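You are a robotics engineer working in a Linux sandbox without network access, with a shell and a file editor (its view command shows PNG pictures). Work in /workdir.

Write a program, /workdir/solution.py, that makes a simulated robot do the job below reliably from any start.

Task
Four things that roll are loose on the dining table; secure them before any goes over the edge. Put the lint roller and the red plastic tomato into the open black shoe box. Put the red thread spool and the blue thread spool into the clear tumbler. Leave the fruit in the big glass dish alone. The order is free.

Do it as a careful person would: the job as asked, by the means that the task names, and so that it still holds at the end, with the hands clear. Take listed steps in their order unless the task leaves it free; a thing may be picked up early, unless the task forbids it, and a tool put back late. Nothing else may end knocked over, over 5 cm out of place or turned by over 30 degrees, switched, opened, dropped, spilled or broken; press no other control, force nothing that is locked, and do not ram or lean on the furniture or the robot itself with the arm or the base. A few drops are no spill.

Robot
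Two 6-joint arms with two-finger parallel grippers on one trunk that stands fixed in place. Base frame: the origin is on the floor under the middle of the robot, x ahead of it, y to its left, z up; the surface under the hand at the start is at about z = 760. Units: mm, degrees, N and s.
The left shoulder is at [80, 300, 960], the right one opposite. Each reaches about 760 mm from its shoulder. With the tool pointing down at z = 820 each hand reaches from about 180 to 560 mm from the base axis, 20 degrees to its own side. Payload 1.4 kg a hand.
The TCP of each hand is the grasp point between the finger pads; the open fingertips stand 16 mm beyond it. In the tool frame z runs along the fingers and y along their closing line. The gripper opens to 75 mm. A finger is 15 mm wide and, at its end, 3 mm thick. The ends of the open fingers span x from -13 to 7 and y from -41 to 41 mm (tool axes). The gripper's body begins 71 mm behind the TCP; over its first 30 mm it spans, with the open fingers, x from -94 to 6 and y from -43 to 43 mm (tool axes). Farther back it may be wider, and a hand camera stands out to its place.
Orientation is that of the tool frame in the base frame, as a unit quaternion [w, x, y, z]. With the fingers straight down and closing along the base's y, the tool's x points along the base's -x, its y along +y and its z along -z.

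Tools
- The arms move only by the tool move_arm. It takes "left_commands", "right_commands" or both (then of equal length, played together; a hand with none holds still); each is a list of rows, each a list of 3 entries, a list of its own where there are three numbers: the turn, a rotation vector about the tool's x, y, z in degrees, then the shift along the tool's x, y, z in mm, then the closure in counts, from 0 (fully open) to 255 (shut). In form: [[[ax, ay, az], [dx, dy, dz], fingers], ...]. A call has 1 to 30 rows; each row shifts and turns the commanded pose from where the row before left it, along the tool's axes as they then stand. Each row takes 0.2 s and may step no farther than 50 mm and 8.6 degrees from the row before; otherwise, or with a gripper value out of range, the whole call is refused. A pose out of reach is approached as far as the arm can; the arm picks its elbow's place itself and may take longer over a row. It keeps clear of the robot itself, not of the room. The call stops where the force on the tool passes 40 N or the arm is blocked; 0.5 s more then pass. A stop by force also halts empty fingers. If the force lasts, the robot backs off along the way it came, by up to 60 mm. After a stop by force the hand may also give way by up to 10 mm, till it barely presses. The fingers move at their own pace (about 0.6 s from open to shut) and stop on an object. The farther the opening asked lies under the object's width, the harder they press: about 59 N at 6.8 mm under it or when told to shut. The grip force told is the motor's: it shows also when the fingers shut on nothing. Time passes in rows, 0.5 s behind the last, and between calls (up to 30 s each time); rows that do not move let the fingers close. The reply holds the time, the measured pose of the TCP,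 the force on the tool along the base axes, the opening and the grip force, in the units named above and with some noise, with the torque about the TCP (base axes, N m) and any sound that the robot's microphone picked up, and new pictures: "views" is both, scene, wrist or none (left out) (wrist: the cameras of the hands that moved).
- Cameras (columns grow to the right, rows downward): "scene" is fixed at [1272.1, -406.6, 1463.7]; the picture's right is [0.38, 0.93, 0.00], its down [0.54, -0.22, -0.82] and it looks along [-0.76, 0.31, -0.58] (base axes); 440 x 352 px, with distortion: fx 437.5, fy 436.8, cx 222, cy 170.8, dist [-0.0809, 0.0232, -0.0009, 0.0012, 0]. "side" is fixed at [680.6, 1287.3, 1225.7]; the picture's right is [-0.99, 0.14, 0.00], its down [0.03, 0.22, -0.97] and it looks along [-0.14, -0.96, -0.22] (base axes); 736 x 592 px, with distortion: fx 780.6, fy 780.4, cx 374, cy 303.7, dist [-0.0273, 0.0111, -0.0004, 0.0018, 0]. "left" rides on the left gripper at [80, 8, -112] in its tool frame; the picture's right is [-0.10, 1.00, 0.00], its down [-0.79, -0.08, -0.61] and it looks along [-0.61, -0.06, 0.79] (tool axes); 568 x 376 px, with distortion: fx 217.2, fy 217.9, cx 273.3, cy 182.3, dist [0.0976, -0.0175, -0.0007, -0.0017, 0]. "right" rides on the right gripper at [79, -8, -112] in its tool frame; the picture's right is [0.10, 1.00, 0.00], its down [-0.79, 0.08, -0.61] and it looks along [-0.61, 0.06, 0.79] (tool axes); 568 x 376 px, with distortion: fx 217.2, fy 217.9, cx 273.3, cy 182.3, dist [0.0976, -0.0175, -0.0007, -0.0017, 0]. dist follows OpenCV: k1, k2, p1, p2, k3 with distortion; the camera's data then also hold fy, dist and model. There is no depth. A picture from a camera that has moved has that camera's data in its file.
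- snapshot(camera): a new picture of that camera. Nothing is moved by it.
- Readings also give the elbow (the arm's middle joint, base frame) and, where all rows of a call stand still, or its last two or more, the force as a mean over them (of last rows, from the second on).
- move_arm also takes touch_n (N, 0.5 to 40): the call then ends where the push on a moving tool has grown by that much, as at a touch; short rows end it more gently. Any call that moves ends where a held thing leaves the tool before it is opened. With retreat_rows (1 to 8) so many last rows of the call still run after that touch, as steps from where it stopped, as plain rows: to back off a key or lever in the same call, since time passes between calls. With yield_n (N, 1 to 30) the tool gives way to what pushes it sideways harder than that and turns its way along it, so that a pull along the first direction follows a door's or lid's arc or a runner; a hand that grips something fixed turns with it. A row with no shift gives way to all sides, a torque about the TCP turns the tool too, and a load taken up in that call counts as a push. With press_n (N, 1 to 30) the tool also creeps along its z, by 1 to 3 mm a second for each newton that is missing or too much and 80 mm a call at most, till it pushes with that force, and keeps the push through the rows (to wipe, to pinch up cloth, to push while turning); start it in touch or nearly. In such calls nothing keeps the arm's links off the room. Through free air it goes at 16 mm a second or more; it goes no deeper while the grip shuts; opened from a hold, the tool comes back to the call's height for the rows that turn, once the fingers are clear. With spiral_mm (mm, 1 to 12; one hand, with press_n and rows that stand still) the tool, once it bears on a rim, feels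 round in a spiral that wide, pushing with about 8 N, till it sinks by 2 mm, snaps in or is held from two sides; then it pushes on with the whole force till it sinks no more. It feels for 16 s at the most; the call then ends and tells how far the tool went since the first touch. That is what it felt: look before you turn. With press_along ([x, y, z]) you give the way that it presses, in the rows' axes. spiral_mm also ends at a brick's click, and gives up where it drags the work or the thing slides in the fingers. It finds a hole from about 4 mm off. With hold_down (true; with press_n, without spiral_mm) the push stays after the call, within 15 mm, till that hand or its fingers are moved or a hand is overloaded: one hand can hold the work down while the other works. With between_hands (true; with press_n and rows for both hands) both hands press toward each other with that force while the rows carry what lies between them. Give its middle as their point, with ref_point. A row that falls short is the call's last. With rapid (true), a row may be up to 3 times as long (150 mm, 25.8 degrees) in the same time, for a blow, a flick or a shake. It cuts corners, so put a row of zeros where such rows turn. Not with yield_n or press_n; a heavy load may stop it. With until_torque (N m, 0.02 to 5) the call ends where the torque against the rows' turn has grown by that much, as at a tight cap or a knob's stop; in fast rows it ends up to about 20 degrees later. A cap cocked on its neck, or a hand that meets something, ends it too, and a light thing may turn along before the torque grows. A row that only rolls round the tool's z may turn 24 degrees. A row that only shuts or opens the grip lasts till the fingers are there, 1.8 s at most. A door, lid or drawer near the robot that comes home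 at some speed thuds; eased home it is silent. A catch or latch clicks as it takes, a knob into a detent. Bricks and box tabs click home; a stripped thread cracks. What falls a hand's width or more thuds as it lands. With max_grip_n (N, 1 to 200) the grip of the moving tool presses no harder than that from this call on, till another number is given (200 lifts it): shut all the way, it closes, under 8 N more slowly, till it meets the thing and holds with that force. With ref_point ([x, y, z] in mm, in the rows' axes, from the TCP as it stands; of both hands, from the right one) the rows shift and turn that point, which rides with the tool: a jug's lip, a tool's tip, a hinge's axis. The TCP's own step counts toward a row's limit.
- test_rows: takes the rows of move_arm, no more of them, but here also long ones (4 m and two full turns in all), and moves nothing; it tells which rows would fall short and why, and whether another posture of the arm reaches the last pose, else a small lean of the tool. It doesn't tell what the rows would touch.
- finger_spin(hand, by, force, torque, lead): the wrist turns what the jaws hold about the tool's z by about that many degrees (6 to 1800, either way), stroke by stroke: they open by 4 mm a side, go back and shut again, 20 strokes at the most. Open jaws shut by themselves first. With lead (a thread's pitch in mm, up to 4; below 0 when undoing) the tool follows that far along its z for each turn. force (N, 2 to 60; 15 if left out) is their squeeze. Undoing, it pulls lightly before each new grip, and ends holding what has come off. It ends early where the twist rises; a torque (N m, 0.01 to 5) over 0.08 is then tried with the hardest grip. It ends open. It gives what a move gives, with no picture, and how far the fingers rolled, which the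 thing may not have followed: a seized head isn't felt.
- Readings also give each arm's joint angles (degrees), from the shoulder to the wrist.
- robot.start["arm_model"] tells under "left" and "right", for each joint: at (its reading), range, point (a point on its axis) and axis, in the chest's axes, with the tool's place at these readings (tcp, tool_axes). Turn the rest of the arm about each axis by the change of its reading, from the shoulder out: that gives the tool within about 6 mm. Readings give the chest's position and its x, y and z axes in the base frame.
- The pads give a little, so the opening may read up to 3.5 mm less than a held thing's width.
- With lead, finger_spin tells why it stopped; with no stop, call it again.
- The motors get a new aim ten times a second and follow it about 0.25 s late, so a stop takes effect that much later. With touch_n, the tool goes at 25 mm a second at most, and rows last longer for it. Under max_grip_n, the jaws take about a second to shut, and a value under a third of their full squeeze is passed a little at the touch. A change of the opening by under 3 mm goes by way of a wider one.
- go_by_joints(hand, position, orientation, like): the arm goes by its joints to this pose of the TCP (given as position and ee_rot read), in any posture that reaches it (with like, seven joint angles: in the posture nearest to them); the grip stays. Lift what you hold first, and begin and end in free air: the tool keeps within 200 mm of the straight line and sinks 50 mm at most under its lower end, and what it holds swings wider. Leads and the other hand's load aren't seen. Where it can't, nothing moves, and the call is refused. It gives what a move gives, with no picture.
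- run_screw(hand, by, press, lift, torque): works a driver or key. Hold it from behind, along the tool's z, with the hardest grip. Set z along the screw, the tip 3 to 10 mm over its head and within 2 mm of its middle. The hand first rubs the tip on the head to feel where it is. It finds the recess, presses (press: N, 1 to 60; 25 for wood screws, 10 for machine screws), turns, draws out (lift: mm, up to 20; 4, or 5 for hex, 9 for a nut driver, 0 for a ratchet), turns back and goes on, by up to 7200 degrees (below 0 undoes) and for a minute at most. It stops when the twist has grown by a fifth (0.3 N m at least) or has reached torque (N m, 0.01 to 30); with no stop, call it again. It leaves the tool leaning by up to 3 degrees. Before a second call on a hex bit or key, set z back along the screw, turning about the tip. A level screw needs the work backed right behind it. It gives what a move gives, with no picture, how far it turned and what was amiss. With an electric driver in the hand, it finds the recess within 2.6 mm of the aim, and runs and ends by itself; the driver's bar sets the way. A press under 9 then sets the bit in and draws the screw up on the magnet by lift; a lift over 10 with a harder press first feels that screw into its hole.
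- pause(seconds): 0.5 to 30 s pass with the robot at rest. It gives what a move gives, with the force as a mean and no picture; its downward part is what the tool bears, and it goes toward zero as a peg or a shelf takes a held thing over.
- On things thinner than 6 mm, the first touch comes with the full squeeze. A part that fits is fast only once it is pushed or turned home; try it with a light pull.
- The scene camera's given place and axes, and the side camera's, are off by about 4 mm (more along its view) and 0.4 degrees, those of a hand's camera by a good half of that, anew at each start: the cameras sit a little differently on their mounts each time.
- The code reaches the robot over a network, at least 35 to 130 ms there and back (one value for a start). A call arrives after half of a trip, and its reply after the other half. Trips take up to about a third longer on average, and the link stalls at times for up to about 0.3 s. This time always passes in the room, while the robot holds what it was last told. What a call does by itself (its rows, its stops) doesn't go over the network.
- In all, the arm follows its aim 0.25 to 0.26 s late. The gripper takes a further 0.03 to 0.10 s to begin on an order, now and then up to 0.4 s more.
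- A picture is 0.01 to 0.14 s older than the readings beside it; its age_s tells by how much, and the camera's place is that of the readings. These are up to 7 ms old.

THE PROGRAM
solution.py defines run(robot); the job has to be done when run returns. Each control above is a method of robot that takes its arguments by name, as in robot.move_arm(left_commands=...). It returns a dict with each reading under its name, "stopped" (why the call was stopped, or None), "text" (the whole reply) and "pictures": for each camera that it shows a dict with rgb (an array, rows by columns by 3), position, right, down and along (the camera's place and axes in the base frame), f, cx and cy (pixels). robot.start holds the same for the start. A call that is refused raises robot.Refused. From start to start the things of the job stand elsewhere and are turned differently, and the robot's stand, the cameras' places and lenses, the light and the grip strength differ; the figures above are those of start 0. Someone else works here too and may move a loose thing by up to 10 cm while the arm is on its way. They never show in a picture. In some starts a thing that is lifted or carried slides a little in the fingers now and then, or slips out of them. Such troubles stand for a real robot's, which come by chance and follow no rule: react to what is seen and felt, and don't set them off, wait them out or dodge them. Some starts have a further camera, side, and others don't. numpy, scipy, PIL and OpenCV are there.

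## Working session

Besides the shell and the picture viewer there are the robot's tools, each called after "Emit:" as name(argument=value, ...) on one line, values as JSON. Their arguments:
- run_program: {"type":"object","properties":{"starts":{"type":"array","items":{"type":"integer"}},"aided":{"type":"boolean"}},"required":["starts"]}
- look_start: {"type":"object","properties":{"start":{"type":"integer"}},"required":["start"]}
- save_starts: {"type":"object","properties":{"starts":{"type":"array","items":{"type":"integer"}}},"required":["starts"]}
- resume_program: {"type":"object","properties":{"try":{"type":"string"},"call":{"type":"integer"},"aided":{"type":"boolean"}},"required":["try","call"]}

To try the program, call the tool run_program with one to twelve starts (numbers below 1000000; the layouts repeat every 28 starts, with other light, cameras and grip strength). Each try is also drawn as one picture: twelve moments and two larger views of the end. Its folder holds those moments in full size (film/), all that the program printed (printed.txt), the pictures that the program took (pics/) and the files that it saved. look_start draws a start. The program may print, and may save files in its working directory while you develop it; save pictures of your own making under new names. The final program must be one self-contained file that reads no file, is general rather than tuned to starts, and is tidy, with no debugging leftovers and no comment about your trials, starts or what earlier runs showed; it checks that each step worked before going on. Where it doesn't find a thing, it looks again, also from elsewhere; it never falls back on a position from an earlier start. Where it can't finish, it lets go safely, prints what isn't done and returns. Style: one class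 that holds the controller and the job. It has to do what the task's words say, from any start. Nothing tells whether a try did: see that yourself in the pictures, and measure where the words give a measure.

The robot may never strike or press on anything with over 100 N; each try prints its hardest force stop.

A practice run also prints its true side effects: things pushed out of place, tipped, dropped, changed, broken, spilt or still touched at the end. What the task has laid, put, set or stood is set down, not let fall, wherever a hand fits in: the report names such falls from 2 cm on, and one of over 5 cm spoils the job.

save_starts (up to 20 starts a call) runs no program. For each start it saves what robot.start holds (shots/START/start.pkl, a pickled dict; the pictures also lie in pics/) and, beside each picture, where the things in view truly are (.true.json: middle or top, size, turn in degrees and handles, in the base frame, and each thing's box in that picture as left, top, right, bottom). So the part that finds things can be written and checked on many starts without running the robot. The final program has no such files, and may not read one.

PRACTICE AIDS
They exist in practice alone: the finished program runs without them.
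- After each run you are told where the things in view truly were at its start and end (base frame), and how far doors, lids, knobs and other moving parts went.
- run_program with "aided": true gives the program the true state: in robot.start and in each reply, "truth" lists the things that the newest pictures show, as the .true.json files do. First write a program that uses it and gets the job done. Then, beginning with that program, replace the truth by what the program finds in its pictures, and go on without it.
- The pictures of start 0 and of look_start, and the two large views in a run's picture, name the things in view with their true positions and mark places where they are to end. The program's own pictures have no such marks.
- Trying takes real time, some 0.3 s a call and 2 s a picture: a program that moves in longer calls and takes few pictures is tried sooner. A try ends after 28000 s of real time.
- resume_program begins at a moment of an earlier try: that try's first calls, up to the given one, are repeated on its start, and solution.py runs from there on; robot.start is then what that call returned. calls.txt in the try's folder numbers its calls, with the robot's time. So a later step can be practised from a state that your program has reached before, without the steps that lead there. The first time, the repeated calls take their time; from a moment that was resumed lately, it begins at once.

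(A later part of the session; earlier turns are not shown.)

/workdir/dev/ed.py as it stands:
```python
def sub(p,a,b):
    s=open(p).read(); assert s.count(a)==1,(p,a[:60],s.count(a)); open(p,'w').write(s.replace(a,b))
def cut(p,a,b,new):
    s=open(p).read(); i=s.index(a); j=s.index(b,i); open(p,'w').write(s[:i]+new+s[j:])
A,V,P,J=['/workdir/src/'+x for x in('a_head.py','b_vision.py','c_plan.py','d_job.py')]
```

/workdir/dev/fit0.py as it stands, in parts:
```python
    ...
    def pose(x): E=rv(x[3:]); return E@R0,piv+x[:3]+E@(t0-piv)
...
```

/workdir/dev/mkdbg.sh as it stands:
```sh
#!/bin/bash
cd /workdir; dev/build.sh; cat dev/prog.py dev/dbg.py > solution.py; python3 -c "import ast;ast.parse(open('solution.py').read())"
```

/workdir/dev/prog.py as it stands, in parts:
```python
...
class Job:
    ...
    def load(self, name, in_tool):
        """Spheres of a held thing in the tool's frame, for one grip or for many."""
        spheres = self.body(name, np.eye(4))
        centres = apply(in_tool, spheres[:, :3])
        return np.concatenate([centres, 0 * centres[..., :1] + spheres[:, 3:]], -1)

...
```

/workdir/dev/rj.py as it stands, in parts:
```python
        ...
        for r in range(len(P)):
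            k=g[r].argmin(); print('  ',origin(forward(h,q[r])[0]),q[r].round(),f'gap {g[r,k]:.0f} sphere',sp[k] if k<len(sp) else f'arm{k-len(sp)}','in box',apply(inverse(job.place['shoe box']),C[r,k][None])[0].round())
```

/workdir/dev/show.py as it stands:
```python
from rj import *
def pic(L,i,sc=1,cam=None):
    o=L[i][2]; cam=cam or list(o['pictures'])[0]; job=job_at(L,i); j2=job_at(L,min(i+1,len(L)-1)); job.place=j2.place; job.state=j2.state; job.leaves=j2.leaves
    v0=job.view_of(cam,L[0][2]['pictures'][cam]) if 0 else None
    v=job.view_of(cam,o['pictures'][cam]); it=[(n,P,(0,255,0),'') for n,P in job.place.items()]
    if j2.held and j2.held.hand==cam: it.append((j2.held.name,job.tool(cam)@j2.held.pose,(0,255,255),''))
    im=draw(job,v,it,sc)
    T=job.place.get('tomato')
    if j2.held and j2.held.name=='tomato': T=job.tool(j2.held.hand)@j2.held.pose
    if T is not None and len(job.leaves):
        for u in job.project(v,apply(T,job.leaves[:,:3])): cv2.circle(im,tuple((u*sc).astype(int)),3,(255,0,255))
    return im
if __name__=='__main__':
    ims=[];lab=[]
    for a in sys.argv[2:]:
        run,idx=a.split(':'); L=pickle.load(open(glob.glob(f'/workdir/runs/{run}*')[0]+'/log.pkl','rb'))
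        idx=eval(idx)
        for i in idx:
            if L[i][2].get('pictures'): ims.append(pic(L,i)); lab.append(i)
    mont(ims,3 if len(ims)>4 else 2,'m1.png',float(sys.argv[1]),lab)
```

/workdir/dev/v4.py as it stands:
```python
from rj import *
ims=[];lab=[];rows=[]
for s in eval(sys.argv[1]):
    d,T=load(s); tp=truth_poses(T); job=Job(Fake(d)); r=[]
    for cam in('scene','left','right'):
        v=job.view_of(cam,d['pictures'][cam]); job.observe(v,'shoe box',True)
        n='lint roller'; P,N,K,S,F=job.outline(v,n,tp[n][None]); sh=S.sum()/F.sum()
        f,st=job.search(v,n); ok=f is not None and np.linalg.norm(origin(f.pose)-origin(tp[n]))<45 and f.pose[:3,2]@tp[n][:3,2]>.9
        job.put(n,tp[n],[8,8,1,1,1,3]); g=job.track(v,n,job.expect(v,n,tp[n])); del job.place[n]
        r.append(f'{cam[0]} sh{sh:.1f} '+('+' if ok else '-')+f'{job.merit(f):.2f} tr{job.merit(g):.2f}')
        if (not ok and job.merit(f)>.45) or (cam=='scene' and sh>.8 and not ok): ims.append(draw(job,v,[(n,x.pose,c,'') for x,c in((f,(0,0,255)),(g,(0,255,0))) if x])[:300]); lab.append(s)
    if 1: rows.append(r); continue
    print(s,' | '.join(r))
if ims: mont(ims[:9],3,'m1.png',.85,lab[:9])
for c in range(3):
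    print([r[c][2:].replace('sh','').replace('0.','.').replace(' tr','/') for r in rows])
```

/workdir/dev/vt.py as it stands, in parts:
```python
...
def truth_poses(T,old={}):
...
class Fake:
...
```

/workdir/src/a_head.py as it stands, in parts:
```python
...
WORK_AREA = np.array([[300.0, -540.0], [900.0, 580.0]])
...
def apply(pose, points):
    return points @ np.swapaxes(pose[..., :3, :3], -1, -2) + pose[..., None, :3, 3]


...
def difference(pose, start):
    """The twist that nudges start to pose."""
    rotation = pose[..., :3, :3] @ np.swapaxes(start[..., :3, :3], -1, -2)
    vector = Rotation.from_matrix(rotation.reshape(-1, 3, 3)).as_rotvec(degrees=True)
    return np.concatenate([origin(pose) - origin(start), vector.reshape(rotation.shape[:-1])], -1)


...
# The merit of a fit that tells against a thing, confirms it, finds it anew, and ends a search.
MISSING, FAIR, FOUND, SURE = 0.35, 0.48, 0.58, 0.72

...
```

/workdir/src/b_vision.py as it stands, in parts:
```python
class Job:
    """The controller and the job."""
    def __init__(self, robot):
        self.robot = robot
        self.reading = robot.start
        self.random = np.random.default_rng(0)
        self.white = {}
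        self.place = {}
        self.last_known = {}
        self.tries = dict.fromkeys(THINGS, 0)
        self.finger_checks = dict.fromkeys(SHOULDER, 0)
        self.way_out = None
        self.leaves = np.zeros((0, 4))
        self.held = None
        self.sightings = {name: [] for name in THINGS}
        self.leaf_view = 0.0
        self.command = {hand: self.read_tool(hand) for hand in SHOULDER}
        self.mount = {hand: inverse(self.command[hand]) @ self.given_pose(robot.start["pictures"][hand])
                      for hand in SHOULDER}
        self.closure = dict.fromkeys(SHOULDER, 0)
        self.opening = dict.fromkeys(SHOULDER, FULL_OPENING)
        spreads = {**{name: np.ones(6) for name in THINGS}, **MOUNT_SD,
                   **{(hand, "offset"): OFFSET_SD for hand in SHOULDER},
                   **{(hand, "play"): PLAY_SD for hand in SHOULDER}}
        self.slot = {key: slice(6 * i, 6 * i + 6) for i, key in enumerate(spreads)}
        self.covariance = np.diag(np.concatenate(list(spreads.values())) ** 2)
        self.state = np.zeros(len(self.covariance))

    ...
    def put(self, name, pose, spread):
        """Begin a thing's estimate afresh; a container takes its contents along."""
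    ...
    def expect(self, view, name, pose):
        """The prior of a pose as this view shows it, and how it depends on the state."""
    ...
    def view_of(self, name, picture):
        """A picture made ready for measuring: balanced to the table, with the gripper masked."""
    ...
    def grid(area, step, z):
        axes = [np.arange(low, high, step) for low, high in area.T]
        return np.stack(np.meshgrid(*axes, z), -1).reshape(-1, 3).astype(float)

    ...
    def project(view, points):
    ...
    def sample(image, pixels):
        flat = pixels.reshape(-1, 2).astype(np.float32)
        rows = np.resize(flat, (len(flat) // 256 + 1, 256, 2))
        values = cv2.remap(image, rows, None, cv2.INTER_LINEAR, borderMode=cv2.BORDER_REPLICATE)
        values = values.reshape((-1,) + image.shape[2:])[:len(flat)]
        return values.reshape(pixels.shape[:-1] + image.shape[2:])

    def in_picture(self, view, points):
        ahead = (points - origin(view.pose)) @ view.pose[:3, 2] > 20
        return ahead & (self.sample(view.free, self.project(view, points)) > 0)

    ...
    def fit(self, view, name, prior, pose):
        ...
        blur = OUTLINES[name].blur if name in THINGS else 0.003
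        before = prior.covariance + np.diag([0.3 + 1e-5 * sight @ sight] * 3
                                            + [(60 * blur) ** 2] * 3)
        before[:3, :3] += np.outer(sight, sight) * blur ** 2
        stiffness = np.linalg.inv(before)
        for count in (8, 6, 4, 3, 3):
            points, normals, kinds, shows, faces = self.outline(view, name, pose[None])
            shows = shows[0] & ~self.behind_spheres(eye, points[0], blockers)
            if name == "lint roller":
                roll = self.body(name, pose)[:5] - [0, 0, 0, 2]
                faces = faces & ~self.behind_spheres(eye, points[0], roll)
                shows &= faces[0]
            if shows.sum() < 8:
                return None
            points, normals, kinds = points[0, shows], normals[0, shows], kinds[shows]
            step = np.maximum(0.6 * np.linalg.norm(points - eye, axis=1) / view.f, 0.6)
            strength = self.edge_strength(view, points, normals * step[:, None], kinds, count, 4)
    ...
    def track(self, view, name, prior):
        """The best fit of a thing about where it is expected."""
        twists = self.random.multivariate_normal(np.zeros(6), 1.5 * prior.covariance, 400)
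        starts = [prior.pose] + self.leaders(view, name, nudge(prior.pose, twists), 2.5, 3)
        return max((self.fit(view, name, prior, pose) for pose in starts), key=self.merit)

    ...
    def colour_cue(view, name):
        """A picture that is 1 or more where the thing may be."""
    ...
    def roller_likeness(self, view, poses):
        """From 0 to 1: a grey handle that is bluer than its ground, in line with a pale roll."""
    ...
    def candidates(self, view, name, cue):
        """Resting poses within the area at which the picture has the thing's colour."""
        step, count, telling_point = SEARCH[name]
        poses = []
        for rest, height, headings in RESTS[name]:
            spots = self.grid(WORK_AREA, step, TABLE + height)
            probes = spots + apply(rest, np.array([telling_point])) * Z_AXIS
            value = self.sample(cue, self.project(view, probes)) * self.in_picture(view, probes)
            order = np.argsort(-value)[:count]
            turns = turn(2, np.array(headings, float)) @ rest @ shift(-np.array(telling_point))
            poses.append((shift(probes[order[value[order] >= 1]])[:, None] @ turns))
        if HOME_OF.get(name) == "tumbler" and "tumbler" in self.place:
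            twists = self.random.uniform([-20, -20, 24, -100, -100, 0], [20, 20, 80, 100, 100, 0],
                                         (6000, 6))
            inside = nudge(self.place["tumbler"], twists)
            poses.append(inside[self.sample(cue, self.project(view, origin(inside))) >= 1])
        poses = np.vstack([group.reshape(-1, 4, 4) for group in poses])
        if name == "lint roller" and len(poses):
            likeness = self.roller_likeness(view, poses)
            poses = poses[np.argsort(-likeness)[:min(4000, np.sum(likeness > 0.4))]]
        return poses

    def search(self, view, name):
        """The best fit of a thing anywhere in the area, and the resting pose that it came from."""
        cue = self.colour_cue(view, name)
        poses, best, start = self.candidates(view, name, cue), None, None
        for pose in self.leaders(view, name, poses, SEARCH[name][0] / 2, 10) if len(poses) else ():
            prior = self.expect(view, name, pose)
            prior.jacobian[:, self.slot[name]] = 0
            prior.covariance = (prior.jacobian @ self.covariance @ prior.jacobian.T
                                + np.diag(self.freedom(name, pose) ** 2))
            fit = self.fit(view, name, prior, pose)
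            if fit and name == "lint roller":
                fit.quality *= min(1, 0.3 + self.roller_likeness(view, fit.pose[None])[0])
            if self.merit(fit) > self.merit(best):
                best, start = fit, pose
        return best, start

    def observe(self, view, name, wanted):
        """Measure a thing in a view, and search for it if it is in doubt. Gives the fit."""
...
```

```bash
cd /workdir/dev; cat > v7.py <<'E'
from rj import *
n='lint roller'
for s,cam in eval(sys.argv[1]):
    d,T=load(s); tp=truth_poses(T); job=Job(Fake(d))
    v=job.view_of(cam,d['pictures'][cam]); job.observe(v,'shoe box',True)
    job.put(n,tp[n],[8,8,1,1,1,3]); g=job.track(v,n,job.expect(v,n,tp[n])); del job.place[n]
    cue=job.colour_cue(v,n); C=job.candidates(v,n,cue)
    dd=np.linalg.norm(difference(C,g.pose)[:,:2],axis=1); al=C[:,:3,2]@g.pose[:3,2]; near=(dd<25)&(al>.99)
    sp=job.grid(WORK_AREA,6,785.); val=job.sample(cue,job.project(v,sp))*job.in_picture(v,sp); c=job.sample(cue,job.project(v,apply(g.pose,np.array([[0,0,-60.]]))))[0]
    print(s,cam,f'like {job.roller_likeness(v,g.pose[None])[0]:.2f} cue {c:.1f} rank {(val>c).sum()} cands {len(C)} last {job.roller_likeness(v,C[-1:])[0]:.2f} near {near.sum()}')
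E
OMP_NUM_THREADS=1 python3 v7.py "[(1,'scene'),(16,'scene'),(25,'scene'),(21,'scene'),(0,'scene'),(4,'left'),(26,'left'),(9,'left'),(15,'left'),(12,'right')]"
```

```text
1 scene like 0.41 cue 0.5 rank 3012 cands 4000 last 1.00 near 2
16 scene like 0.98 cue 1.7 rank 988 cands 4000 last 1.00 near 0
25 scene like 0.70 cue 0.7 rank 3326 cands 4000 last 1.00 near 5
21 scene like 0.78 cue 1.4 rank 1185 cands 4000 last 1.00 near 2
0 scene like 0.00 cue 0.0 rank 10922 cands 4000 last 1.00 near 0
4 left like 0.30 cue 4.8 rank 14 cands 4000 last 0.66 near 7
26 left like 0.00 cue 3.8 rank 25 cands 4000 last 0.71 near 0
9 left like 0.00 cue 6.4 rank 28 cands 4000 last 0.75 near 0
15 left like 0.13 cue 4.2 rank 149 cands 4000 last 0.82 near 0
12 right like 0.33 cue 4.6 rank 421 cands 4000 last 0.89 near 2
```

```bash
cd /workdir/dev; python3 - <<'E'
from ed import *
sub(V,'''            likeness = self.roller_likeness(view, poses)
            poses = poses[np.argsort(-likeness)[:min(4000, np.sum(likeness > 0.4))]]
''','''            poses = poses[self.roller_likeness(view, poses) > 0.3]
''')
sub(V,"min(1, 0.3 + self.roller_likeness","min(1, 0.55 + self.roller_likeness")
sub(A,"0.35, 0.48, 0.58, 0.72","0.35, 0.48, 0.6, 0.72")
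E
./mkdbg.sh; export OMP_NUM_THREADS=1; time python3 v4.py "range(0,28,1)"; sed -n 1,60p ksim.py
```

```text
['.7 -.66/.79', '1.0 +.88/.92', '1.0 +.74/.73', '1.0 +.85/.84', '1.0 +.90/.89', '.8 +.68/.69', '.7 -.46/.64', '.9 +.89/.89', '1.0 +.77/.77', '.8 +.46/.67', '1.0 +.77/.78', '1.0 +.59/.72', '1.0 +.90/.90', '.5 -.54/.78', '1.0 +.81/.81', '.6 -.59/.64', '1.0 +.93/.93', '1.0 +.77/.77', '1.0 +.69/.71', '.6 +.58/.64', '.7 +.68/.67', '.7 +.75/.75', '.5 -.50/.65', '.9 +.82/.82', '.5 -.33/.66', '1.0 +.87/.87', '.7 +.78/.78', '1.0 +.76/.76']
['.7 +.76/.76', '.7 +.80/.78', '1.0 +.89/.89', '.4 -.52/.73', '.8 +.68/.81', '1.0 +.87/.88', '.8 +.79/.80', '.4 -.45/.69', '.9 +.82/.82', '.7 -.56/.74', '.5 +.64/.61', '.4 -.46/.74', '.5 -.43/.68', '.7 +.78/.78', '.5 -.49/.69', '.7 -.52/.77', '.6 +.59/.76', '.5 -.46/.71', '.5 -.61/.73', '.6 +.78/.79', '.6 -.53/.71', '.5 -.50/.63', '.7 +.71/.72', '.5 +.60/.75', '.8 +.80/.79', '.4 -.54/.66', '.8 -.61/.74', '.9 +.90/.90']
['.4 -.45/.46', '.1 -.54/.40', '.3 -.48/.72', '.4 -.49/.63', '.2 -.43/.60', '.3 -.43/.65', '.4 -.63/.57', '.9 +.85/.85', '.4 -.60/.66', '.0 -.37/.36', '.6 +.79/.79', '.4 -.52/.61', '.8 +.67/.76', '.2 -.51/.53', '.5 -.50/.72', '.5 -.56/.64', '.5 -.50/.76', '.7 +.77/.78', '.7 +.81/.81', '.4 -.52/.59', '.6 +.58/.72', '.4 -.50/.72', '.6 -.50/.75', '.1 -.54/.33', '.2 -.51/.49', '.4 -.46/.73', '.7 +.64/.71', '.1 -.48/.60']
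# kinematic stand-in with perfect perception, to shake out the job logic
from vt import *
import p1
src=open('/workdir/solution.py').read(); M={}; exec(compile(src,'solution.py','exec'),M)
class Sim:
    class Refused(Exception): pass
    def __init__(s,seed):
        s.start,T=load(seed); s.T=truth_poses(T); s.r=dict(s.start); s.held=None; s.n=0
        j=Job(Fake(s.start)); s.cmd=dict(j.command); s.mount=j.mount
    def reply(s,cams):
        o=dict(s.r); o['stopped']=None; o['text']=''; o['pictures']={}
        for h in SHOULDER:
            q=Rotation.from_matrix(s.cmd[h][:3,:3]).as_quat(); o[h+'_position']=origin(s.cmd[h]).tolist(); o[h+'_ee_rot']=[q[3],*q[:3]]
        for c in cams:
            p=dict(s.start['pictures'][c])
            if c in SHOULDER: C=s.cmd[c]@s.mount[c]; p.update(position=C[:3,3],right=C[:3,0],down=C[:3,1],along=C[:3,2])
            o['pictures'][c]=p
        return o
    def snapshot(s,camera): return s.reply([camera])
    def move_arm(s,views,**k):
        (h,rows),=k.items(); h=h[:-9]; assert len(rows)<=30
        for a,d,g in rows:
            assert np.linalg.norm(a)<=8.6 and np.linalg.norm(d)<=50,(a,d); s.n+=1
            s.cmd[h]=s.cmd[h]@nudge(np.eye(4),np.r_[d,a])
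            w=75*(1-g/255)
            if g==255 and not s.held:
                for n in HOME_OF:
                    if np.linalg.norm(origin(s.T[n]-s.cmd[h]))<(95 if n=='lint roller' else 22): s.held=(h,n,inverse(s.cmd[h])@s.T[n])
            if s.held and s.held[0]==h:
                s.T[s.held[1]]=s.cmd[h]@s.held[2]
                if g<255: s.T[s.held[1]]=s.job.rest_below(s.held[1],s.T[s.held[1]]); s.held=None
                else: w={'lint roller':49,'tomato':68}.get(s.held[1],27)
            s.r[h+'_gripper_width']=w
        return s.reply([h] if views=='wrist' else [])
J=M['Job']
def observe(j,v,n,d):
    sim=j.robot.r; sim.job=j
    P,N,K,S,F=j.outline(v,n,sim.T[n][None]); sh=S.sum()/F.sum()
    if sh>(.25 if n=='shoe box' else .5): j.place[n]=sim.T[n]; j.seen_by[n].add(v.name); j.leaves=p1.leaves(0); return True
J.observe=observe; J.observe_held=J.observe_fingers=lambda j,v:None
if __name__=='__main__':
    for s in eval(sys.argv[1]):
        t=time.time(); sim=Sim(s); M['LOG'].clear(); M['EV'].clear(); M['pickle']=SimpleNamespace(dump=lambda *a:0); print('==',s); M['run'](sim); print('rows',sim.n,'real',round(time.time()-t))
real	1m40.137s
user	1m40.894s
sys	0m5.097s
```

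Emit:
run_program(starts=[2,3,4,7,10,17], aided=true)

```text
start 2: the program ran to its end; ended at 288 s after 130 calls; force stops 0; side effects: plastic tomato was let fall 2 cm into its place; picture: runs/007_start2/film.png
truly, at the start (base frame, mm): thread spool middle [454.0, -326.0, 781.0], turned -78.0 degrees; tumbler middle [528.0, -217.0, 806.0], turned -10.0 degrees; thread spool middle [582.0, -359.0, 781.0], turned 177.0 degrees; plastic tomato middle [480.0, 361.0, 796.0], turned -102.0 degrees; shoe box middle [710.0, -17.0, 818.0], turned 88.0 degrees; lint roller middle [454.0, 56.0, 785.0], turned 141.0 degrees; roll of the lint roller middle [414.0, 88.0, 785.0], turned to 0.0 degrees (shut 0.0, open 360.0)
truly, at the end (base frame, mm): thread spool middle [531.0, -229.0, 786.0], turned -76.0 degrees; tumbler middle [528.0, -217.0, 806.0], turned -10.0 degrees; thread spool middle [526.0, -214.0, 795.0], turned 3.0 degrees; plastic tomato middle [691.0, 17.0, 800.0], turned -34.0 degrees; shoe box middle [711.0, -17.0, 818.0], turned 88.0 degrees; lint roller middle [775.0, -56.0, 789.0], turned -95.0 degrees
truly, parts that move: roll of the lint roller turns from 0 (shut) to 360 (open) degrees: 0 at the start, -1.3 to 0.2 on the way, -1.3 at the end
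release red  r at [ 515.2 -218.3  832.8] tilt 65
Hitch: the blue spool is not where it was
release blue r at [ 521.1 -213.4  848.6] tilt 47
release toma l at [709.   31.2 819.2] tilt 54
release lint r at [735.6 -57.9 822. ] tilt -9
Done: all four things were seen in their containers.
calls 131 pics 52 t 288.0

start 3: the program ran to its end; ended at 321 s after 147 calls; force stops 0; side effects: none; picture: runs/007_start3/film.png
truly, at the start (base frame, mm): thread spool middle [553.0, -27.0, 781.0], turned 87.0 degrees; tumbler middle [735.0, -166.0, 806.0], turned 22.0 degrees; thread spool middle [534.0, -310.0, 781.0], turned -155.0 degrees; plastic tomato middle [478.0, 370.0, 796.0], turned 89.0 degrees; shoe box middle [771.0, 29.0, 818.0], turned 3.0 degrees; lint roller middle [501.0, 136.0, 785.0], turned -63.0 degrees; roll of the lint roller middle [524.0, 91.0, 785.0], turned to 0.0 degrees (shut 0.0, open 360.0); remote control middle [560.0, -640.0, 769.0], turned -10.0 degrees
truly, at the end (base frame, mm): thread spool middle [740.0, -163.0, 793.0], turned 104.0 degrees; tumbler middle [735.0, -166.0, 806.0], turned 22.0 degrees; thread spool middle [725.0, -169.0, 823.0], turned -41.0 degrees; plastic tomato middle [736.0, 25.0, 786.0], turned 99.0 degrees; shoe box middle [773.0, 28.0, 818.0], turned 3.0 degrees; lint roller middle [838.0, 21.0, 789.0], turned -138.0 degrees; remote control middle [560.0, -640.0, 769.0], turned -10.0 degrees
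truly, parts that move: roll of the lint roller turns from 0 (shut) to 360 (open) degrees: 0 at the start, -109.8 to 0.8 on the way, -109.8 at the end
release red  r at [ 722.2 -170.4  849.1] tilt 63
release blue r at [ 723.6 -175.   852.5] tilt 49
release toma l at [696.7   9.7 816.7] tilt 67
Hitch: stopped: stopped in row 6 (left hand): the held thing left the tool; the commanded pose is now the measured one
release lint l at [796.4  51.5 827.4] tilt 32
Done: all four things were seen in their containers.
calls 148 pics 57 t 321.4

start 4: the program ran to its end; ended at 214 s after 111 calls; force stops 0; side effects: none; picture: runs/007_start4/film.png
truly, at the start (base frame, mm): thread spool middle [556.0, -133.0, 781.0], turned -136.0 degrees; tumbler middle [656.0, -266.0, 806.0], turned -174.0 degrees; thread spool middle [444.0, -216.0, 781.0], turned -70.0 degrees; plastic tomato middle [492.0, 448.0, 796.0], turned -18.0 degrees; shoe box middle [686.0, 131.0, 818.0], turned 12.0 degrees; lint roller middle [438.0, 60.0, 785.0], turned 83.0 degrees; roll of the lint roller middle [445.0, 111.0, 785.0], turned to 0.0 degrees (shut 0.0, open 360.0); remote control middle [510.0, -640.0, 769.0], turned -10.0 degrees
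truly, at the end (base frame, mm): thread spool middle [661.0, -256.0, 786.0], turned 74.0 degrees; tumbler middle [656.0, -266.0, 806.0], turned -174.0 degrees; thread spool middle [646.0, -274.0, 795.0], turned 8.0 degrees; plastic tomato middle [754.0, 146.0, 800.0], turned -144.0 degrees; shoe box middle [686.0, 131.0, 818.0], turned 12.0 degrees; lint roller middle [652.0, 117.0, 789.0], turned -138.0 degrees; remote control middle [510.0, -640.0, 769.0], turned -10.0 degrees
truly, parts that move: roll of the lint roller turns from 0 (shut) to 360 (open) degrees: 0 at the start, -0.6 to 0.3 on the way, 0.3 at the end
release red  r at [ 650.5 -261.1  851. ] tilt 51
release blue r at [ 653.3 -264.9  850.3] tilt 48
release lint l at [648.  122.7 788.6] tilt 7
release toma l at [728.2 119.1 818.8] tilt 61
Done: all four things were seen in their containers.
calls 112 pics 46 t 214.3

start 7: the program ran to its end; ended at 228 s after 108 calls; force stops 0; side effects: none; picture: runs/007_start7/film.png
truly, at the start (base frame, mm): thread spool middle [446.0, -179.0, 781.0], turned -146.0 degrees; tumbler middle [448.0, -286.0, 806.0], turned 19.0 degrees; thread spool middle [565.0, -378.0, 781.0], turned 63.0 degrees; plastic tomato middle [500.0, 316.0, 796.0], turned -81.0 degrees; shoe box middle [708.0, -31.0, 818.0], turned 158.0 degrees; lint roller middle [466.0, -31.0, 785.0], turned -88.0 degrees; roll of the lint roller middle [467.0, -82.0, 785.0], turned to 0.0 degrees (shut 0.0, open 360.0)
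truly, at the end (base frame, mm): thread spool middle [439.0, -271.0, 793.0], turned -116.0 degrees; tumbler middle [448.0, -286.0, 806.0], turned 19.0 degrees; thread spool middle [451.0, -296.0, 793.0], turned -70.0 degrees; plastic tomato middle [614.0, -31.0, 800.0], turned -70.0 degrees; shoe box middle [696.0, -30.0, 818.0], turned 155.0 degrees; lint roller middle [744.0, 16.0, 789.0], turned 152.0 degrees
truly, parts that move: roll of the lint roller turns from 0 (shut) to 360 (open) degrees: 0 at the start, 0 to 7.6 on the way, 7.4 at the end
release red  r at [ 427.8 -294.3  836.2] tilt 61
release blue r at [ 434.2 -299.5  844.6] tilt 49
release lint r at [723.7 -24.6 796. ] tilt 5
release toma l at [627.2 -32.7 807.3] tilt 53
Done: all four things were seen in their containers.
calls 109 pics 41 t 227.9

start 10: the program ran to its end; ended at 579 s after 261 calls; force stops 0; side effects: fruit tomato is still touched; picture: runs/007_start10/film.png
truly, at the start (base frame, mm): thread spool middle [497.0, -231.0, 781.0], turned 73.0 degrees; tumbler middle [597.0, -253.0, 806.0], turned 103.0 degrees; thread spool middle [590.0, -410.0, 781.0], turned 108.0 degrees; plastic tomato middle [569.0, 293.0, 796.0], turned 91.0 degrees; shoe box middle [767.0, -37.0, 818.0], turned 18.0 degrees; lint roller middle [523.0, -42.0, 785.0], turned -76.0 degrees; roll of the lint roller middle [536.0, -91.0, 785.0], turned to 0.0 degrees (shut 0.0, open 360.0)
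truly, at the end (base frame, mm): thread spool middle [605.0, -257.0, 786.0], turned -51.0 degrees; tumbler middle [597.0, -253.0, 806.0], turned 103.0 degrees; thread spool middle [597.0, -245.0, 796.0], turned 54.0 degrees; plastic tomato middle [347.0, 396.0, 1033.0], turned -32.0 degrees; shoe box middle [748.0, -77.0, 818.0], turned 18.0 degrees; lint roller middle [712.0, -52.0, 789.0], turned 179.0 degrees
truly, parts that move: roll of the lint roller turns from 0 (shut) to 360 (open) degrees: 0 at the start, -0.5 to 9.1 on the way, 7.4 at the end
Hitch: the red spool is not where it was
Hitch: the red spool is not where it was
Hitch: the red spool is not where it was
Hitch: the red spool is not where it was
Hitch: the red spool is not where it was
Hitch: the red spool is not where it was
Hitch: the red spool is not where it was
release red  r at [ 593.9 -251.   854.3] tilt 46
release blue r at [ 594.2 -249.   836.5] tilt 57
release lint r at [716.8 -26.  835.3] tilt -13
release toma l at [650.9  78.5 797.5] tilt 57
Hitch: the tomato has moved
Hitch: the arm is held up
Hitch: the arm is held up
Hitch: the arm is held up
Hitch: no clear way
Hitch: the arm is held up
Hitch: the arm is held up
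Hitch: the arm is held up
Hitch: no clear way
Hitch: no clear way
Hitch: no clear way
Hitch: no clear way
Hitch: no clear way
Hitch: no clear way
Hitch: no clear way
Hitch: no clear way
Hitch: no clear way
Hitch: no clear way
Hitch: no clear way
Hitch: no clear way
Hitch: no clear way
Hitch: no clear way
Hitch: no clear way
Hitch: no clear way
Hitch: no clear way
Hitch: no clear way
Hitch: no clear way
Hitch: no clear way
Hitch: no clear way
Hitch: no clear way
Hitch: no clear way
Hitch: no clear way
Hitch: no clear way
Hitch: no clear way
Hitch: no clear way
Hitch: no clear way
Hitch: no clear way
Hitch: no clear way
Hitch: no clear way
Hitch: no clear way
Hitch: no clear way
Hitch: no clear way
Hitch: no clear way
Hitch: no clear way
Hitch: no clear way
Not done: the tomato is not known to be in the shoe box.
calls 262 pics 99 t 578.5

start 17: the program ran to its end; ended at 360 s after 168 calls; force stops 0; side effects: none; picture: runs/007_start17/film.png
truly, at the start (base frame, mm): thread spool middle [554.0, -248.0, 781.0], turned -141.0 degrees; tumbler middle [522.0, -375.0, 806.0], turned 176.0 degrees; thread spool middle [502.0, -203.0, 781.0], turned 101.0 degrees; plastic tomato middle [596.0, 249.0, 796.0], turned -54.0 degrees; shoe box middle [712.0, -31.0, 818.0], turned -110.0 degrees; lint roller middle [460.0, -16.0, 785.0], turned 90.0 degrees; roll of the lint roller middle [460.0, 35.0, 785.0], turned to 0.0 degrees (shut 0.0, open 360.0)
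truly, at the end (base frame, mm): thread spool middle [521.0, -387.0, 786.0], turned -94.0 degrees; tumbler middle [522.0, -375.0, 806.0], turned 176.0 degrees; thread spool middle [519.0, -374.0, 796.0], turned 27.0 degrees; plastic tomato middle [720.0, 64.0, 786.0], turned -125.0 degrees; shoe box middle [710.0, -32.0, 818.0], turned -110.0 degrees; lint roller middle [753.0, -92.0, 789.0], turned 80.0 degrees
truly, parts that move: roll of the lint roller turns from 0 (shut) to 360 (open) degrees: 0 at the start, -228.6 to 0 on the way, -82.9 at the end
release red  r at [ 511.2 -367.8  840.1] tilt 71
Hitch: the blue spool has moved
release blue r at [ 523.8 -368.1  835.1] tilt 51
release toma l at [740.2  26.9 819.5] tilt 61
Hitch: the arm is held up
Hitch: the arm is held up
release lint l at [460.7 -22.1 797.1] tilt -2
release lint r at [735.8 -89.7 812.6] tilt 22
Done: all four things were seen in their containers.
calls 169 pics 65 t 360.3
```

```bash
cd /workdir/dev; export OMP_NUM_THREADS=1; python3 an.py 007_start2 007_start3 007_start17 007_start7 | grep -v -E "\] pick (red|blue|tomato|lint)|spool moved.*to \[.*(786|79.)\.\]" | cut -c1-120
```

```text
== 007_start2
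[36] release red  r at [ 515.2 -218.3  832.8] tilt 65
[46] pick HITCH the blue spool is not where it was
[67] release blue r at [ 521.1 -213.4  848.6] tilt 47
[80]  tomato moved [79..80] [-4. -1.  0.] to [476. 360. 796.] yaw -103.0
[83]  tomato moved [82..83] [-4. -2.  1.] to [471. 358. 797.] yaw -102.0
[95] release toma l at [709.   31.2 819.2] tilt 54
[96]  tomato moved [95..96] [ 17.  -8. -21.] to [692.  17. 800.] yaw -34.0
[125] release lint r at [735.6 -57.9 822. ] tilt -9
[126]  lint roller moved [125..126] [ 39.  -3. -30.] to [776. -56. 789.] yaw -95.0
[126]  !! lint roller est [735.6 -57.9 787. ] true [776. -56. 789.]
== 007_start3
[37] release red  r at [ 722.2 -170.4  849.1] tilt 63
[61] release blue r at [ 723.6 -175.   852.5] tilt 49
[62]  blue spool moved [61..62] [ -6.  -1. -28.] to [ 725. -169.  823.] yaw -41.0
[76]  tomato moved [75..76] [-2. -1.  3.] to [476. 369. 799.] yaw 99.0
[77]  tomato moved [76..77] [-3.  5.  1.] to [473. 374. 800.] yaw 107.0
[80]  tomato moved [79..80] [ 0. -3.  0.] to [473. 372. 799.] yaw 108.0
[93] release toma l at [696.7   9.7 816.7] tilt 67
[94]  tomato moved [93..94] [ 16.  -1. -28.] to [735.  22. 801.] yaw 132.0
[109] STOP stopped in row 6 (left hand): the held thing left the tool; the commanded pose is now the measured 
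[109] follow HITCH stopped: stopped in row 6 (left hand): the held thing left the tool; the commanded pose is 
[109] pick HITCH stopped: stopped in row 6 (left hand): the held thing left the tool; the commanded pose is no
[135]  tomato moved [134..135] [13. -3. -4.] to [751.  17. 796.] yaw 124.0
[135]  !! tomato est [706.8   8.  792.4] true [751.  17. 796.]
[137] release lint l at [796.4  51.5 827.4] tilt 32
[138]  tomato moved [137..138] [-16.   8.  -9.] to [737.  25. 786.] yaw 99.0
[138]  lint roller moved [137..138] [ 36. -35. -37.] to [839.  21. 789.] yaw -138.0
[138]  !! lint roller est [796.4  51.5 787. ] true [839.  21. 789.]
== 007_start17
[1]  !! tumbler est [847.9 572.3 760.1] true [ 522. -375.  806.]
[29] release red  r at [ 511.2 -367.8  840.1] tilt 71
[41]  blue spool moved [40..41] [ 29. -59.   0.] to [ 531. -262.  781.] yaw 92.0
[41]  !! blue spool est [ 502.1 -198.3  781.6] true [ 531. -262.  781.]
[43] pick HITCH the blue spool has moved
[59]  blue spool moved [58..59] [2. 2. 1.] to [ 533. -260.  782.] yaw 92.0
[69] release blue r at [ 523.8 -368.1  835.1] tilt 51
[82]  tomato moved [81..82] [-4.  3. -4.] to [592. 252. 792.] yaw -60.0
[83]  tomato moved [82..83] [ 2. -1.  1.] to [594. 251. 793.] yaw -59.0
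[86]  tomato moved [85..86] [ 5. -3.  2.] to [598. 248. 794.] yaw -57.0
[99] release toma l at [740.2  26.9 819.5] tilt 61
[100]  tomato moved [99..100] [  3.   5. -23.] to [726.  45. 788.] yaw -121.0
[102]  tomato moved [101..102] [-1.  2. -2.] to [725.  47. 786.] yaw -124.0
[122]  shoe box moved [121..122] [ 2. -2.  0.] to [714. -33. 818.] yaw -109.0
[122] settle HITCH the arm is held up
[122] deliver HITCH the arm is held up
[123]  shoe box moved [122..123] [-3.  1.  0.] to [711. -32. 818.] yaw -110.0
[128] settle HITCH the arm is held up
[128] deliver HITCH the arm is held up
[131] release lint l at [460.7 -22.1 797.1] tilt -2
[132]  lint roller moved [131..132] [-1.  3.  0.] to [464. -23. 785.] yaw 90.0
[132] STOP None reach
[160] release lint r at [735.8 -89.7 812.6] tilt 22
[161]  tomato moved [160..161] [-3. 18.  0.] to [720.  64. 786.] yaw -125.0
[161]  lint roller moved [160..161] [ 15.  -1. -23.] to [752. -91. 789.] yaw 80.0
[165]  !! lint roller est [246.7 576.1 784.9] true [753. -92. 789.]
== 007_start7
[28] release red  r at [ 427.8 -294.3  836.2] tilt 61
[29]  !! red spool est [ 427.8 -294.3  793. ] true [ 441. -273.  793.]
[51] release blue r at [ 434.2 -299.5  844.6] tilt 49
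[76] release lint r at [723.7 -24.6 796. ] tilt 5
[77]  lint roller moved [76..77] [20. 33. -5.] to [753.  17. 789.] yaw 154.0
[77]  !! lint roller est [723.7 -24.6 787. ] true [753.  17. 789.]
[99]  shoe box moved [98..99] [-11.   1.   0.] to [697. -30. 818.] yaw 155.0
[99]  lint roller moved [98..99] [-8. -1.  0.] to [745.  16. 789.] yaw 152.0
[103] release toma l at [627.2 -32.7 807.3] tilt 53
[104]  tomato moved [103..104] [ 3. -4. -3.] to [605. -24. 798.] yaw -68.0
[106]  tomato moved [105..106] [ 9. -7.  2.] to [614. -31. 800.] yaw -70.0
```

```bash
cd /workdir/dev; export OMP_NUM_THREADS=1; python3 an.py 007_start10 | grep -v -E "no clear way" | cut -c1-120 | head -70
```

```text
== 007_start10
[18] pick HITCH the red spool is not where it was
[23] pick HITCH the red spool is not where it was
[28] pick HITCH the red spool is not where it was
[33] pick HITCH the red spool is not where it was
[38] pick HITCH the red spool is not where it was
[43] pick HITCH the red spool is not where it was
[48] pick HITCH the red spool is not where it was
[62] pick red spool err [-0.1 -0.4  0.9  0.2  1.5 -1.7] 1.9s
[70] release red  r at [ 593.9 -251.   854.3] tilt 46
[71]  red spool moved [70..71] [  9.  -1. -67.] to [ 605. -255.  786.] yaw -56.0
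[93] pick blue spool err [-0.4  0.1  0.4  0.3  1.6 -2. ] 1.4s
[101] release blue r at [ 594.2 -249.   836.5] tilt 57
[102]  blue spool moved [101..102] [ 10.   7. -45.] to [ 597. -245.  796.] yaw 54.0
[116] pick lint roller err [-0.4  0.   0.3  0.3  1.4 -1.9] 2.5s
[129] release lint r at [716.8 -26.  835.3] tilt -13
[130]  lint roller moved [129..130] [  9.  11. -31.] to [729. -14. 789.] yaw 178.0
[145] pick tomato err [ 1.1  0.7 -0.5  2.8 -0.2  1.3] 1.3s
[155] release toma l at [650.9  78.5 797.5] tilt 57
[156]  tomato moved [155..156] [  0. -11.  -2.] to [652.  87. 796.] yaw -130.0
[166]  tomato moved [165..166] [ 9. -9.  1.] to [663.  78. 797.] yaw -141.0
[166]  shoe box moved [165..166] [ 5. -8.  0.] to [772. -45. 818.] yaw 20.0
[166]  lint roller moved [165..166] [ 5. -9.  0.] to [734. -23. 789.] yaw 179.0
[169]  tomato moved [168..169] [-2. -7. -2.] to [662.  70. 795.] yaw -139.0
[169]  shoe box moved [168..169] [ 3. -5.  0.] to [775. -51. 818.] yaw 21.0
[169]  lint roller moved [168..169] [ 2. -5.  0.] to [736. -30. 789.] yaw -180.0
[169]  !! shoe box est [760.1 -27.5 759.5] true [775. -51. 818.]
[169]  !! lint roller est [720.9  -6.9 788.5] true [736. -30. 789.]
[171] pick HITCH the tomato has moved
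[185]  tomato moved [184..185] [ 8. -6.  2.] to [669.  63. 798.] yaw -132.0
[185]  shoe box moved [184..185] [ 5. -7.  0.] to [780. -59. 818.] yaw 22.0
[185]  lint roller moved [184..185] [ 5. -8.  0.] to [741. -38. 789.] yaw -179.0
[185]  !! lint roller est [726.6 -14.  784.8] true [741. -38. 789.]
[186]  tomato moved [185..186] [ 0. -4. -1.] to [669.  59. 797.] yaw -129.0
[186]  lint roller moved [185..186] [ 1. -3.  0.] to [742. -41. 789.] yaw -179.0
[189]  tomato moved [188..189] [-2. -1. -1.] to [666.  57. 797.] yaw -129.0
[191]  tomato moved [190..191] [-3. -5.  0.] to [663.  52. 797.] yaw -127.0
[191]  shoe box moved [190..191] [ 3. -4.  0.] to [785. -67. 818.] yaw 23.0
[191]  lint roller moved [190..191] [ 3. -3.  0.] to [746. -45. 789.] yaw -176.0
[194] pick tomato err [ 1.1  1.  -0.8  4.3  0.9  0.4] 2.2s
[205] settle HITCH the arm is held up
[205] deliver HITCH the arm is held up
[206]  shoe box moved [205..206] [-6.  1.  0.] to [779. -66. 818.] yaw 22.0
[206]  lint roller moved [205..206] [-5.  1.  0.] to [740. -44. 789.] yaw -177.0
[213] settle HITCH the arm is held up
[213] deliver HITCH the arm is held up
[214]  shoe box moved [213..214] [-6.  0.  0.] to [773. -67. 818.] yaw 22.0
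[214]  lint roller moved [213..214] [-5.  0.  0.] to [735. -45. 789.] yaw -177.0
[225] settle HITCH the arm is held up
[225] deliver HITCH the arm is held up
[226]  shoe box moved [225..226] [-3.  0.  0.] to [770. -67. 818.] yaw 21.0
[226]  lint roller moved [225..226] [-3.  0.  0.] to [732. -45. 789.] yaw -178.0
[233]  shoe box moved [232..233] [-4. -1.  0.] to [766. -68. 818.] yaw 21.0
[233]  lint roller moved [232..233] [-4.  0.  0.] to [728. -45. 789.] yaw -178.0
[235]  shoe box moved [234..235] [ 7. -4.  0.] to [773. -72. 818.] yaw 22.0
[235]  lint roller moved [234..235] [ 7. -5.  0.] to [735. -50. 789.] yaw -177.0
[235] settle HITCH the arm is held up
[235] deliver HITCH the arm is held up
[236]  shoe box moved [235..236] [-17.  -1.   0.] to [756. -73. 818.] yaw 19.0
[236]  lint roller moved [235..236] [-16.   1.   0.] to [719. -49. 789.] yaw -179.0
[247] settle HITCH the arm is held up
[247] deliver HITCH the arm is held up
[248]  shoe box moved [247..248] [-8.  0.  0.] to [748. -74. 818.] yaw 18.0
[248]  lint roller moved [247..248] [-7.  1.  0.] to [712. -49. 789.] yaw 179.0
[248]  !! lint roller est [733.9 -34.9 787.4] true [712. -49. 789.]
[259]  shoe box moved [258..259] [ 5. -3.  0.] to [750. -77. 818.] yaw 18.0
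[259]  lint roller moved [258..259] [ 5. -3.  0.] to [714. -52. 789.] yaw 180.0
[259] settle HITCH the arm is held up
[259] deliver HITCH the arm is held up
```

```bash
cd /workdir/dev; export OMP_NUM_THREADS=1; grep -E "plan (left tomato|.* lint)|choose" ../runs/007_start10/events.txt | grep -v inf | sed -n '1,60p' | awk '{print $1,$2,$3,$4,$5,$6}' | tr '\n' ';' | cut -c1-1800; echo; grep -E "^\[(1[3-9]|2[0-3])\]" ../runs/007_start10/events.txt | cut -c1-130 | grep -v -E "route|viewp|fingers"; python3 show.py 0.85 "007_start10:[15,18,20,52,54,136,138,140,145]"
```

```text
[14] choose red spool right 7;[21] choose red spool right 7;[26] choose red spool right 7;[31] choose red spool right 7;[36] choose red spool right 7;[41] choose red spool right 7;[46] choose red spool right 7;[51] choose red spool right 7;[77] choose blue spool right 8;[105] plan left lint roller 177.5;[105] plan right lint roller 27.4;[105] plan right lint roller 29.9;[105] plan right lint roller 28.7;[105] plan left tomato 32.3 [-19.;[105] plan left tomato 40.0 [;[105] plan left tomato 35.9 [-62.;[105] plan left tomato 34.4 [-58.;[105] plan left tomato 56.6 [-62.;[105] plan left tomato 34.6 [-61.;[105] plan left lint roller 91.9;[105] plan right lint roller 44.8;[105] plan right lint roller 45.7;[105] plan right lint roller 45.5;[105] choose lint roller right 27;[133] plan left tomato 79.8 [120.;[133] plan left tomato 78.8 [118.;[133] plan left tomato 79.0 [117.;[133] choose tomato left 79 9.1s;[161] plan left tomato 54.9 [-58.;[161] plan left tomato 51.0 [-69.;[161] plan left tomato 52.3 [-54.;[161] choose tomato left 51 10.9s;[179] plan left tomato 51.0 [-69.;[179] plan left tomato 60.1 [-68.;[179] plan left tomato 53.1 [-65.;[179] choose tomato left 51 11.0s;

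[13] follow left [520.3 263.6 924. ] miss [ 1.2 -0.3 -1.7] F[-3.8, 2.1, -1.1] w75.0 0.0s
[14] observe left shoe box w0 q0.98 sh0.32 su2 ch[ 2.3 -3.7  7.2] at[761.4 -34.8 759.9] 0.1s
[14] observe left tomato w1 q0.85 sh1.00 su2 ch[-2.7 -2.7 -3.5] at[539.3 306.8 789.5] 0.0s
[14] plan left red spool 71.7 [-54.  58.   1.  -3.  -8.  28.  -1.] [-12.  63. -54. -59.   5.   5. -31.  28.   7. -14.] 4.6s
[14] plan right red spool 7.4 [110. -18.   0.   0.   0.  11.   2.] [43. 26.  7. -1.  0. 56. 22. 31.  2. -0.] 3.2s
[14] choose red spool right 7 7.8s
[15] follow left [ 328.9  407.2 1033.4] miss [-1.3 -1.9  1.1] F[6.7, 2.2, 2.8] w75.0 0.0s
[17] follow right [ 475.2 -218.2  885.5] miss [-0.7 -0.2 -0.7] F[-2.7, -3.7, -0.7] w56.1 0.0s
[18] observe right shoe box w0 q0.87 sh0.24 su1 ch[-0.   1.9 -1.9] at[760.4 -34.2 759.7] 0.0s
[18] observe right tumbler w0 q0.97 sh0.62 su1 ch[-0.8  0.8  2.2] at[ 591.1 -250.   760.8] 0.0s
[18] observe right red spool w1 none 0.0s
[18] pick HITCH the red spool is not where it was
[19] observe scene shoe box w0 q0.89 sh1.00 su0 ch[ 0.3  0.8 -0.2] at[760.1 -34.1 759.5] 0.1s
[19] observe scene tumbler w0 q0.77 sh1.00 su0 ch[ 0.4 -1.1  0.8] at[ 591.1 -250.   760.8] 0.0s
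[19] observe scene lint roller w0 q0.77 sh1.00 su0 ch[-1.9  2.  -3.9] at[514.6 -38.8 784.7] 0.0s
[19] observe scene tomato w0 q0.91 sh1.00 su1 ch[ -8.1  23.7 -26.9] at[538.8 306.8 789.6] 0.0s
[19] observe scene red spool w1 q0.65 sh1.00 su0 ch[ 1.1 -2.3  5.5] at[ 490.1 -228.3  781.8] 0.2s
[20] follow right [ 428.  -220.7  959.7] miss [-1.2 -0.3  1. ] F[4.8, 2.5, 1.6] w56.1 0.0s
[21] observe right shoe box w0 q0.77 sh0.70 su2 ch[ 1.6 -1.8 -3.8] at[760.6 -34.1 759.5] 0.1s
[21] observe right tumbler w0 q0.94 sh1.00 su0 ch[-1.7 -0.9  1.2] at[ 591.3 -250.2  760.9] 0.0s
[21] observe right lint roller w0 q0.78 sh0.84 su2 ch[ 3.6  1.  -1.5] at[515.3 -38.9 784.7] 0.0s
[21] observe right red spool w1 q0.79 sh1.00 su0 ch[ 0.2 -0.7  0.2] at[ 490.7 -228.8  781.9] 0.0s
[21] plan left red spool 17.4 [-78.  58.  -0.   4. -29.  38.  15.] [-43.  78. -27.  -8.   4.  72.  60. -18.  16. -25.] 3.3s
[21] plan right red spool 7.3 [122. -14.  -0.   0.   5.  -8.  -1.] [64. 34.  1. -1.  0. 57. 30.  6.  1.  1.] 2.8s
[21] choose red spool right 7 6.0s
[22] follow right [ 490.9 -218.3  884.2] miss [-1.6 -1.  -2. ] F[-5.6, -3.0, -1.6] w56.1 0.0s
[23] observe right shoe box w0 q0.94 sh0.23 su0 ch[-0.6  1.7  1.2] at[760.5 -33.6 759.4] 0.1s
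[23] observe right tumbler w0 q0.94 sh0.50 su1 ch[0.3 0.6 1.8] at[ 591.4 -249.7  760.9] 0.0s
[23] observe right lint roller w0 q0.81 sh0.27 su2 ch[ 1.9 -0.1  2. ] at[515.8 -38.5 784.8] 0.0s
[23] observe right red spool w1 none 0.2s
[23] pick HITCH the red spool is not where it was
```

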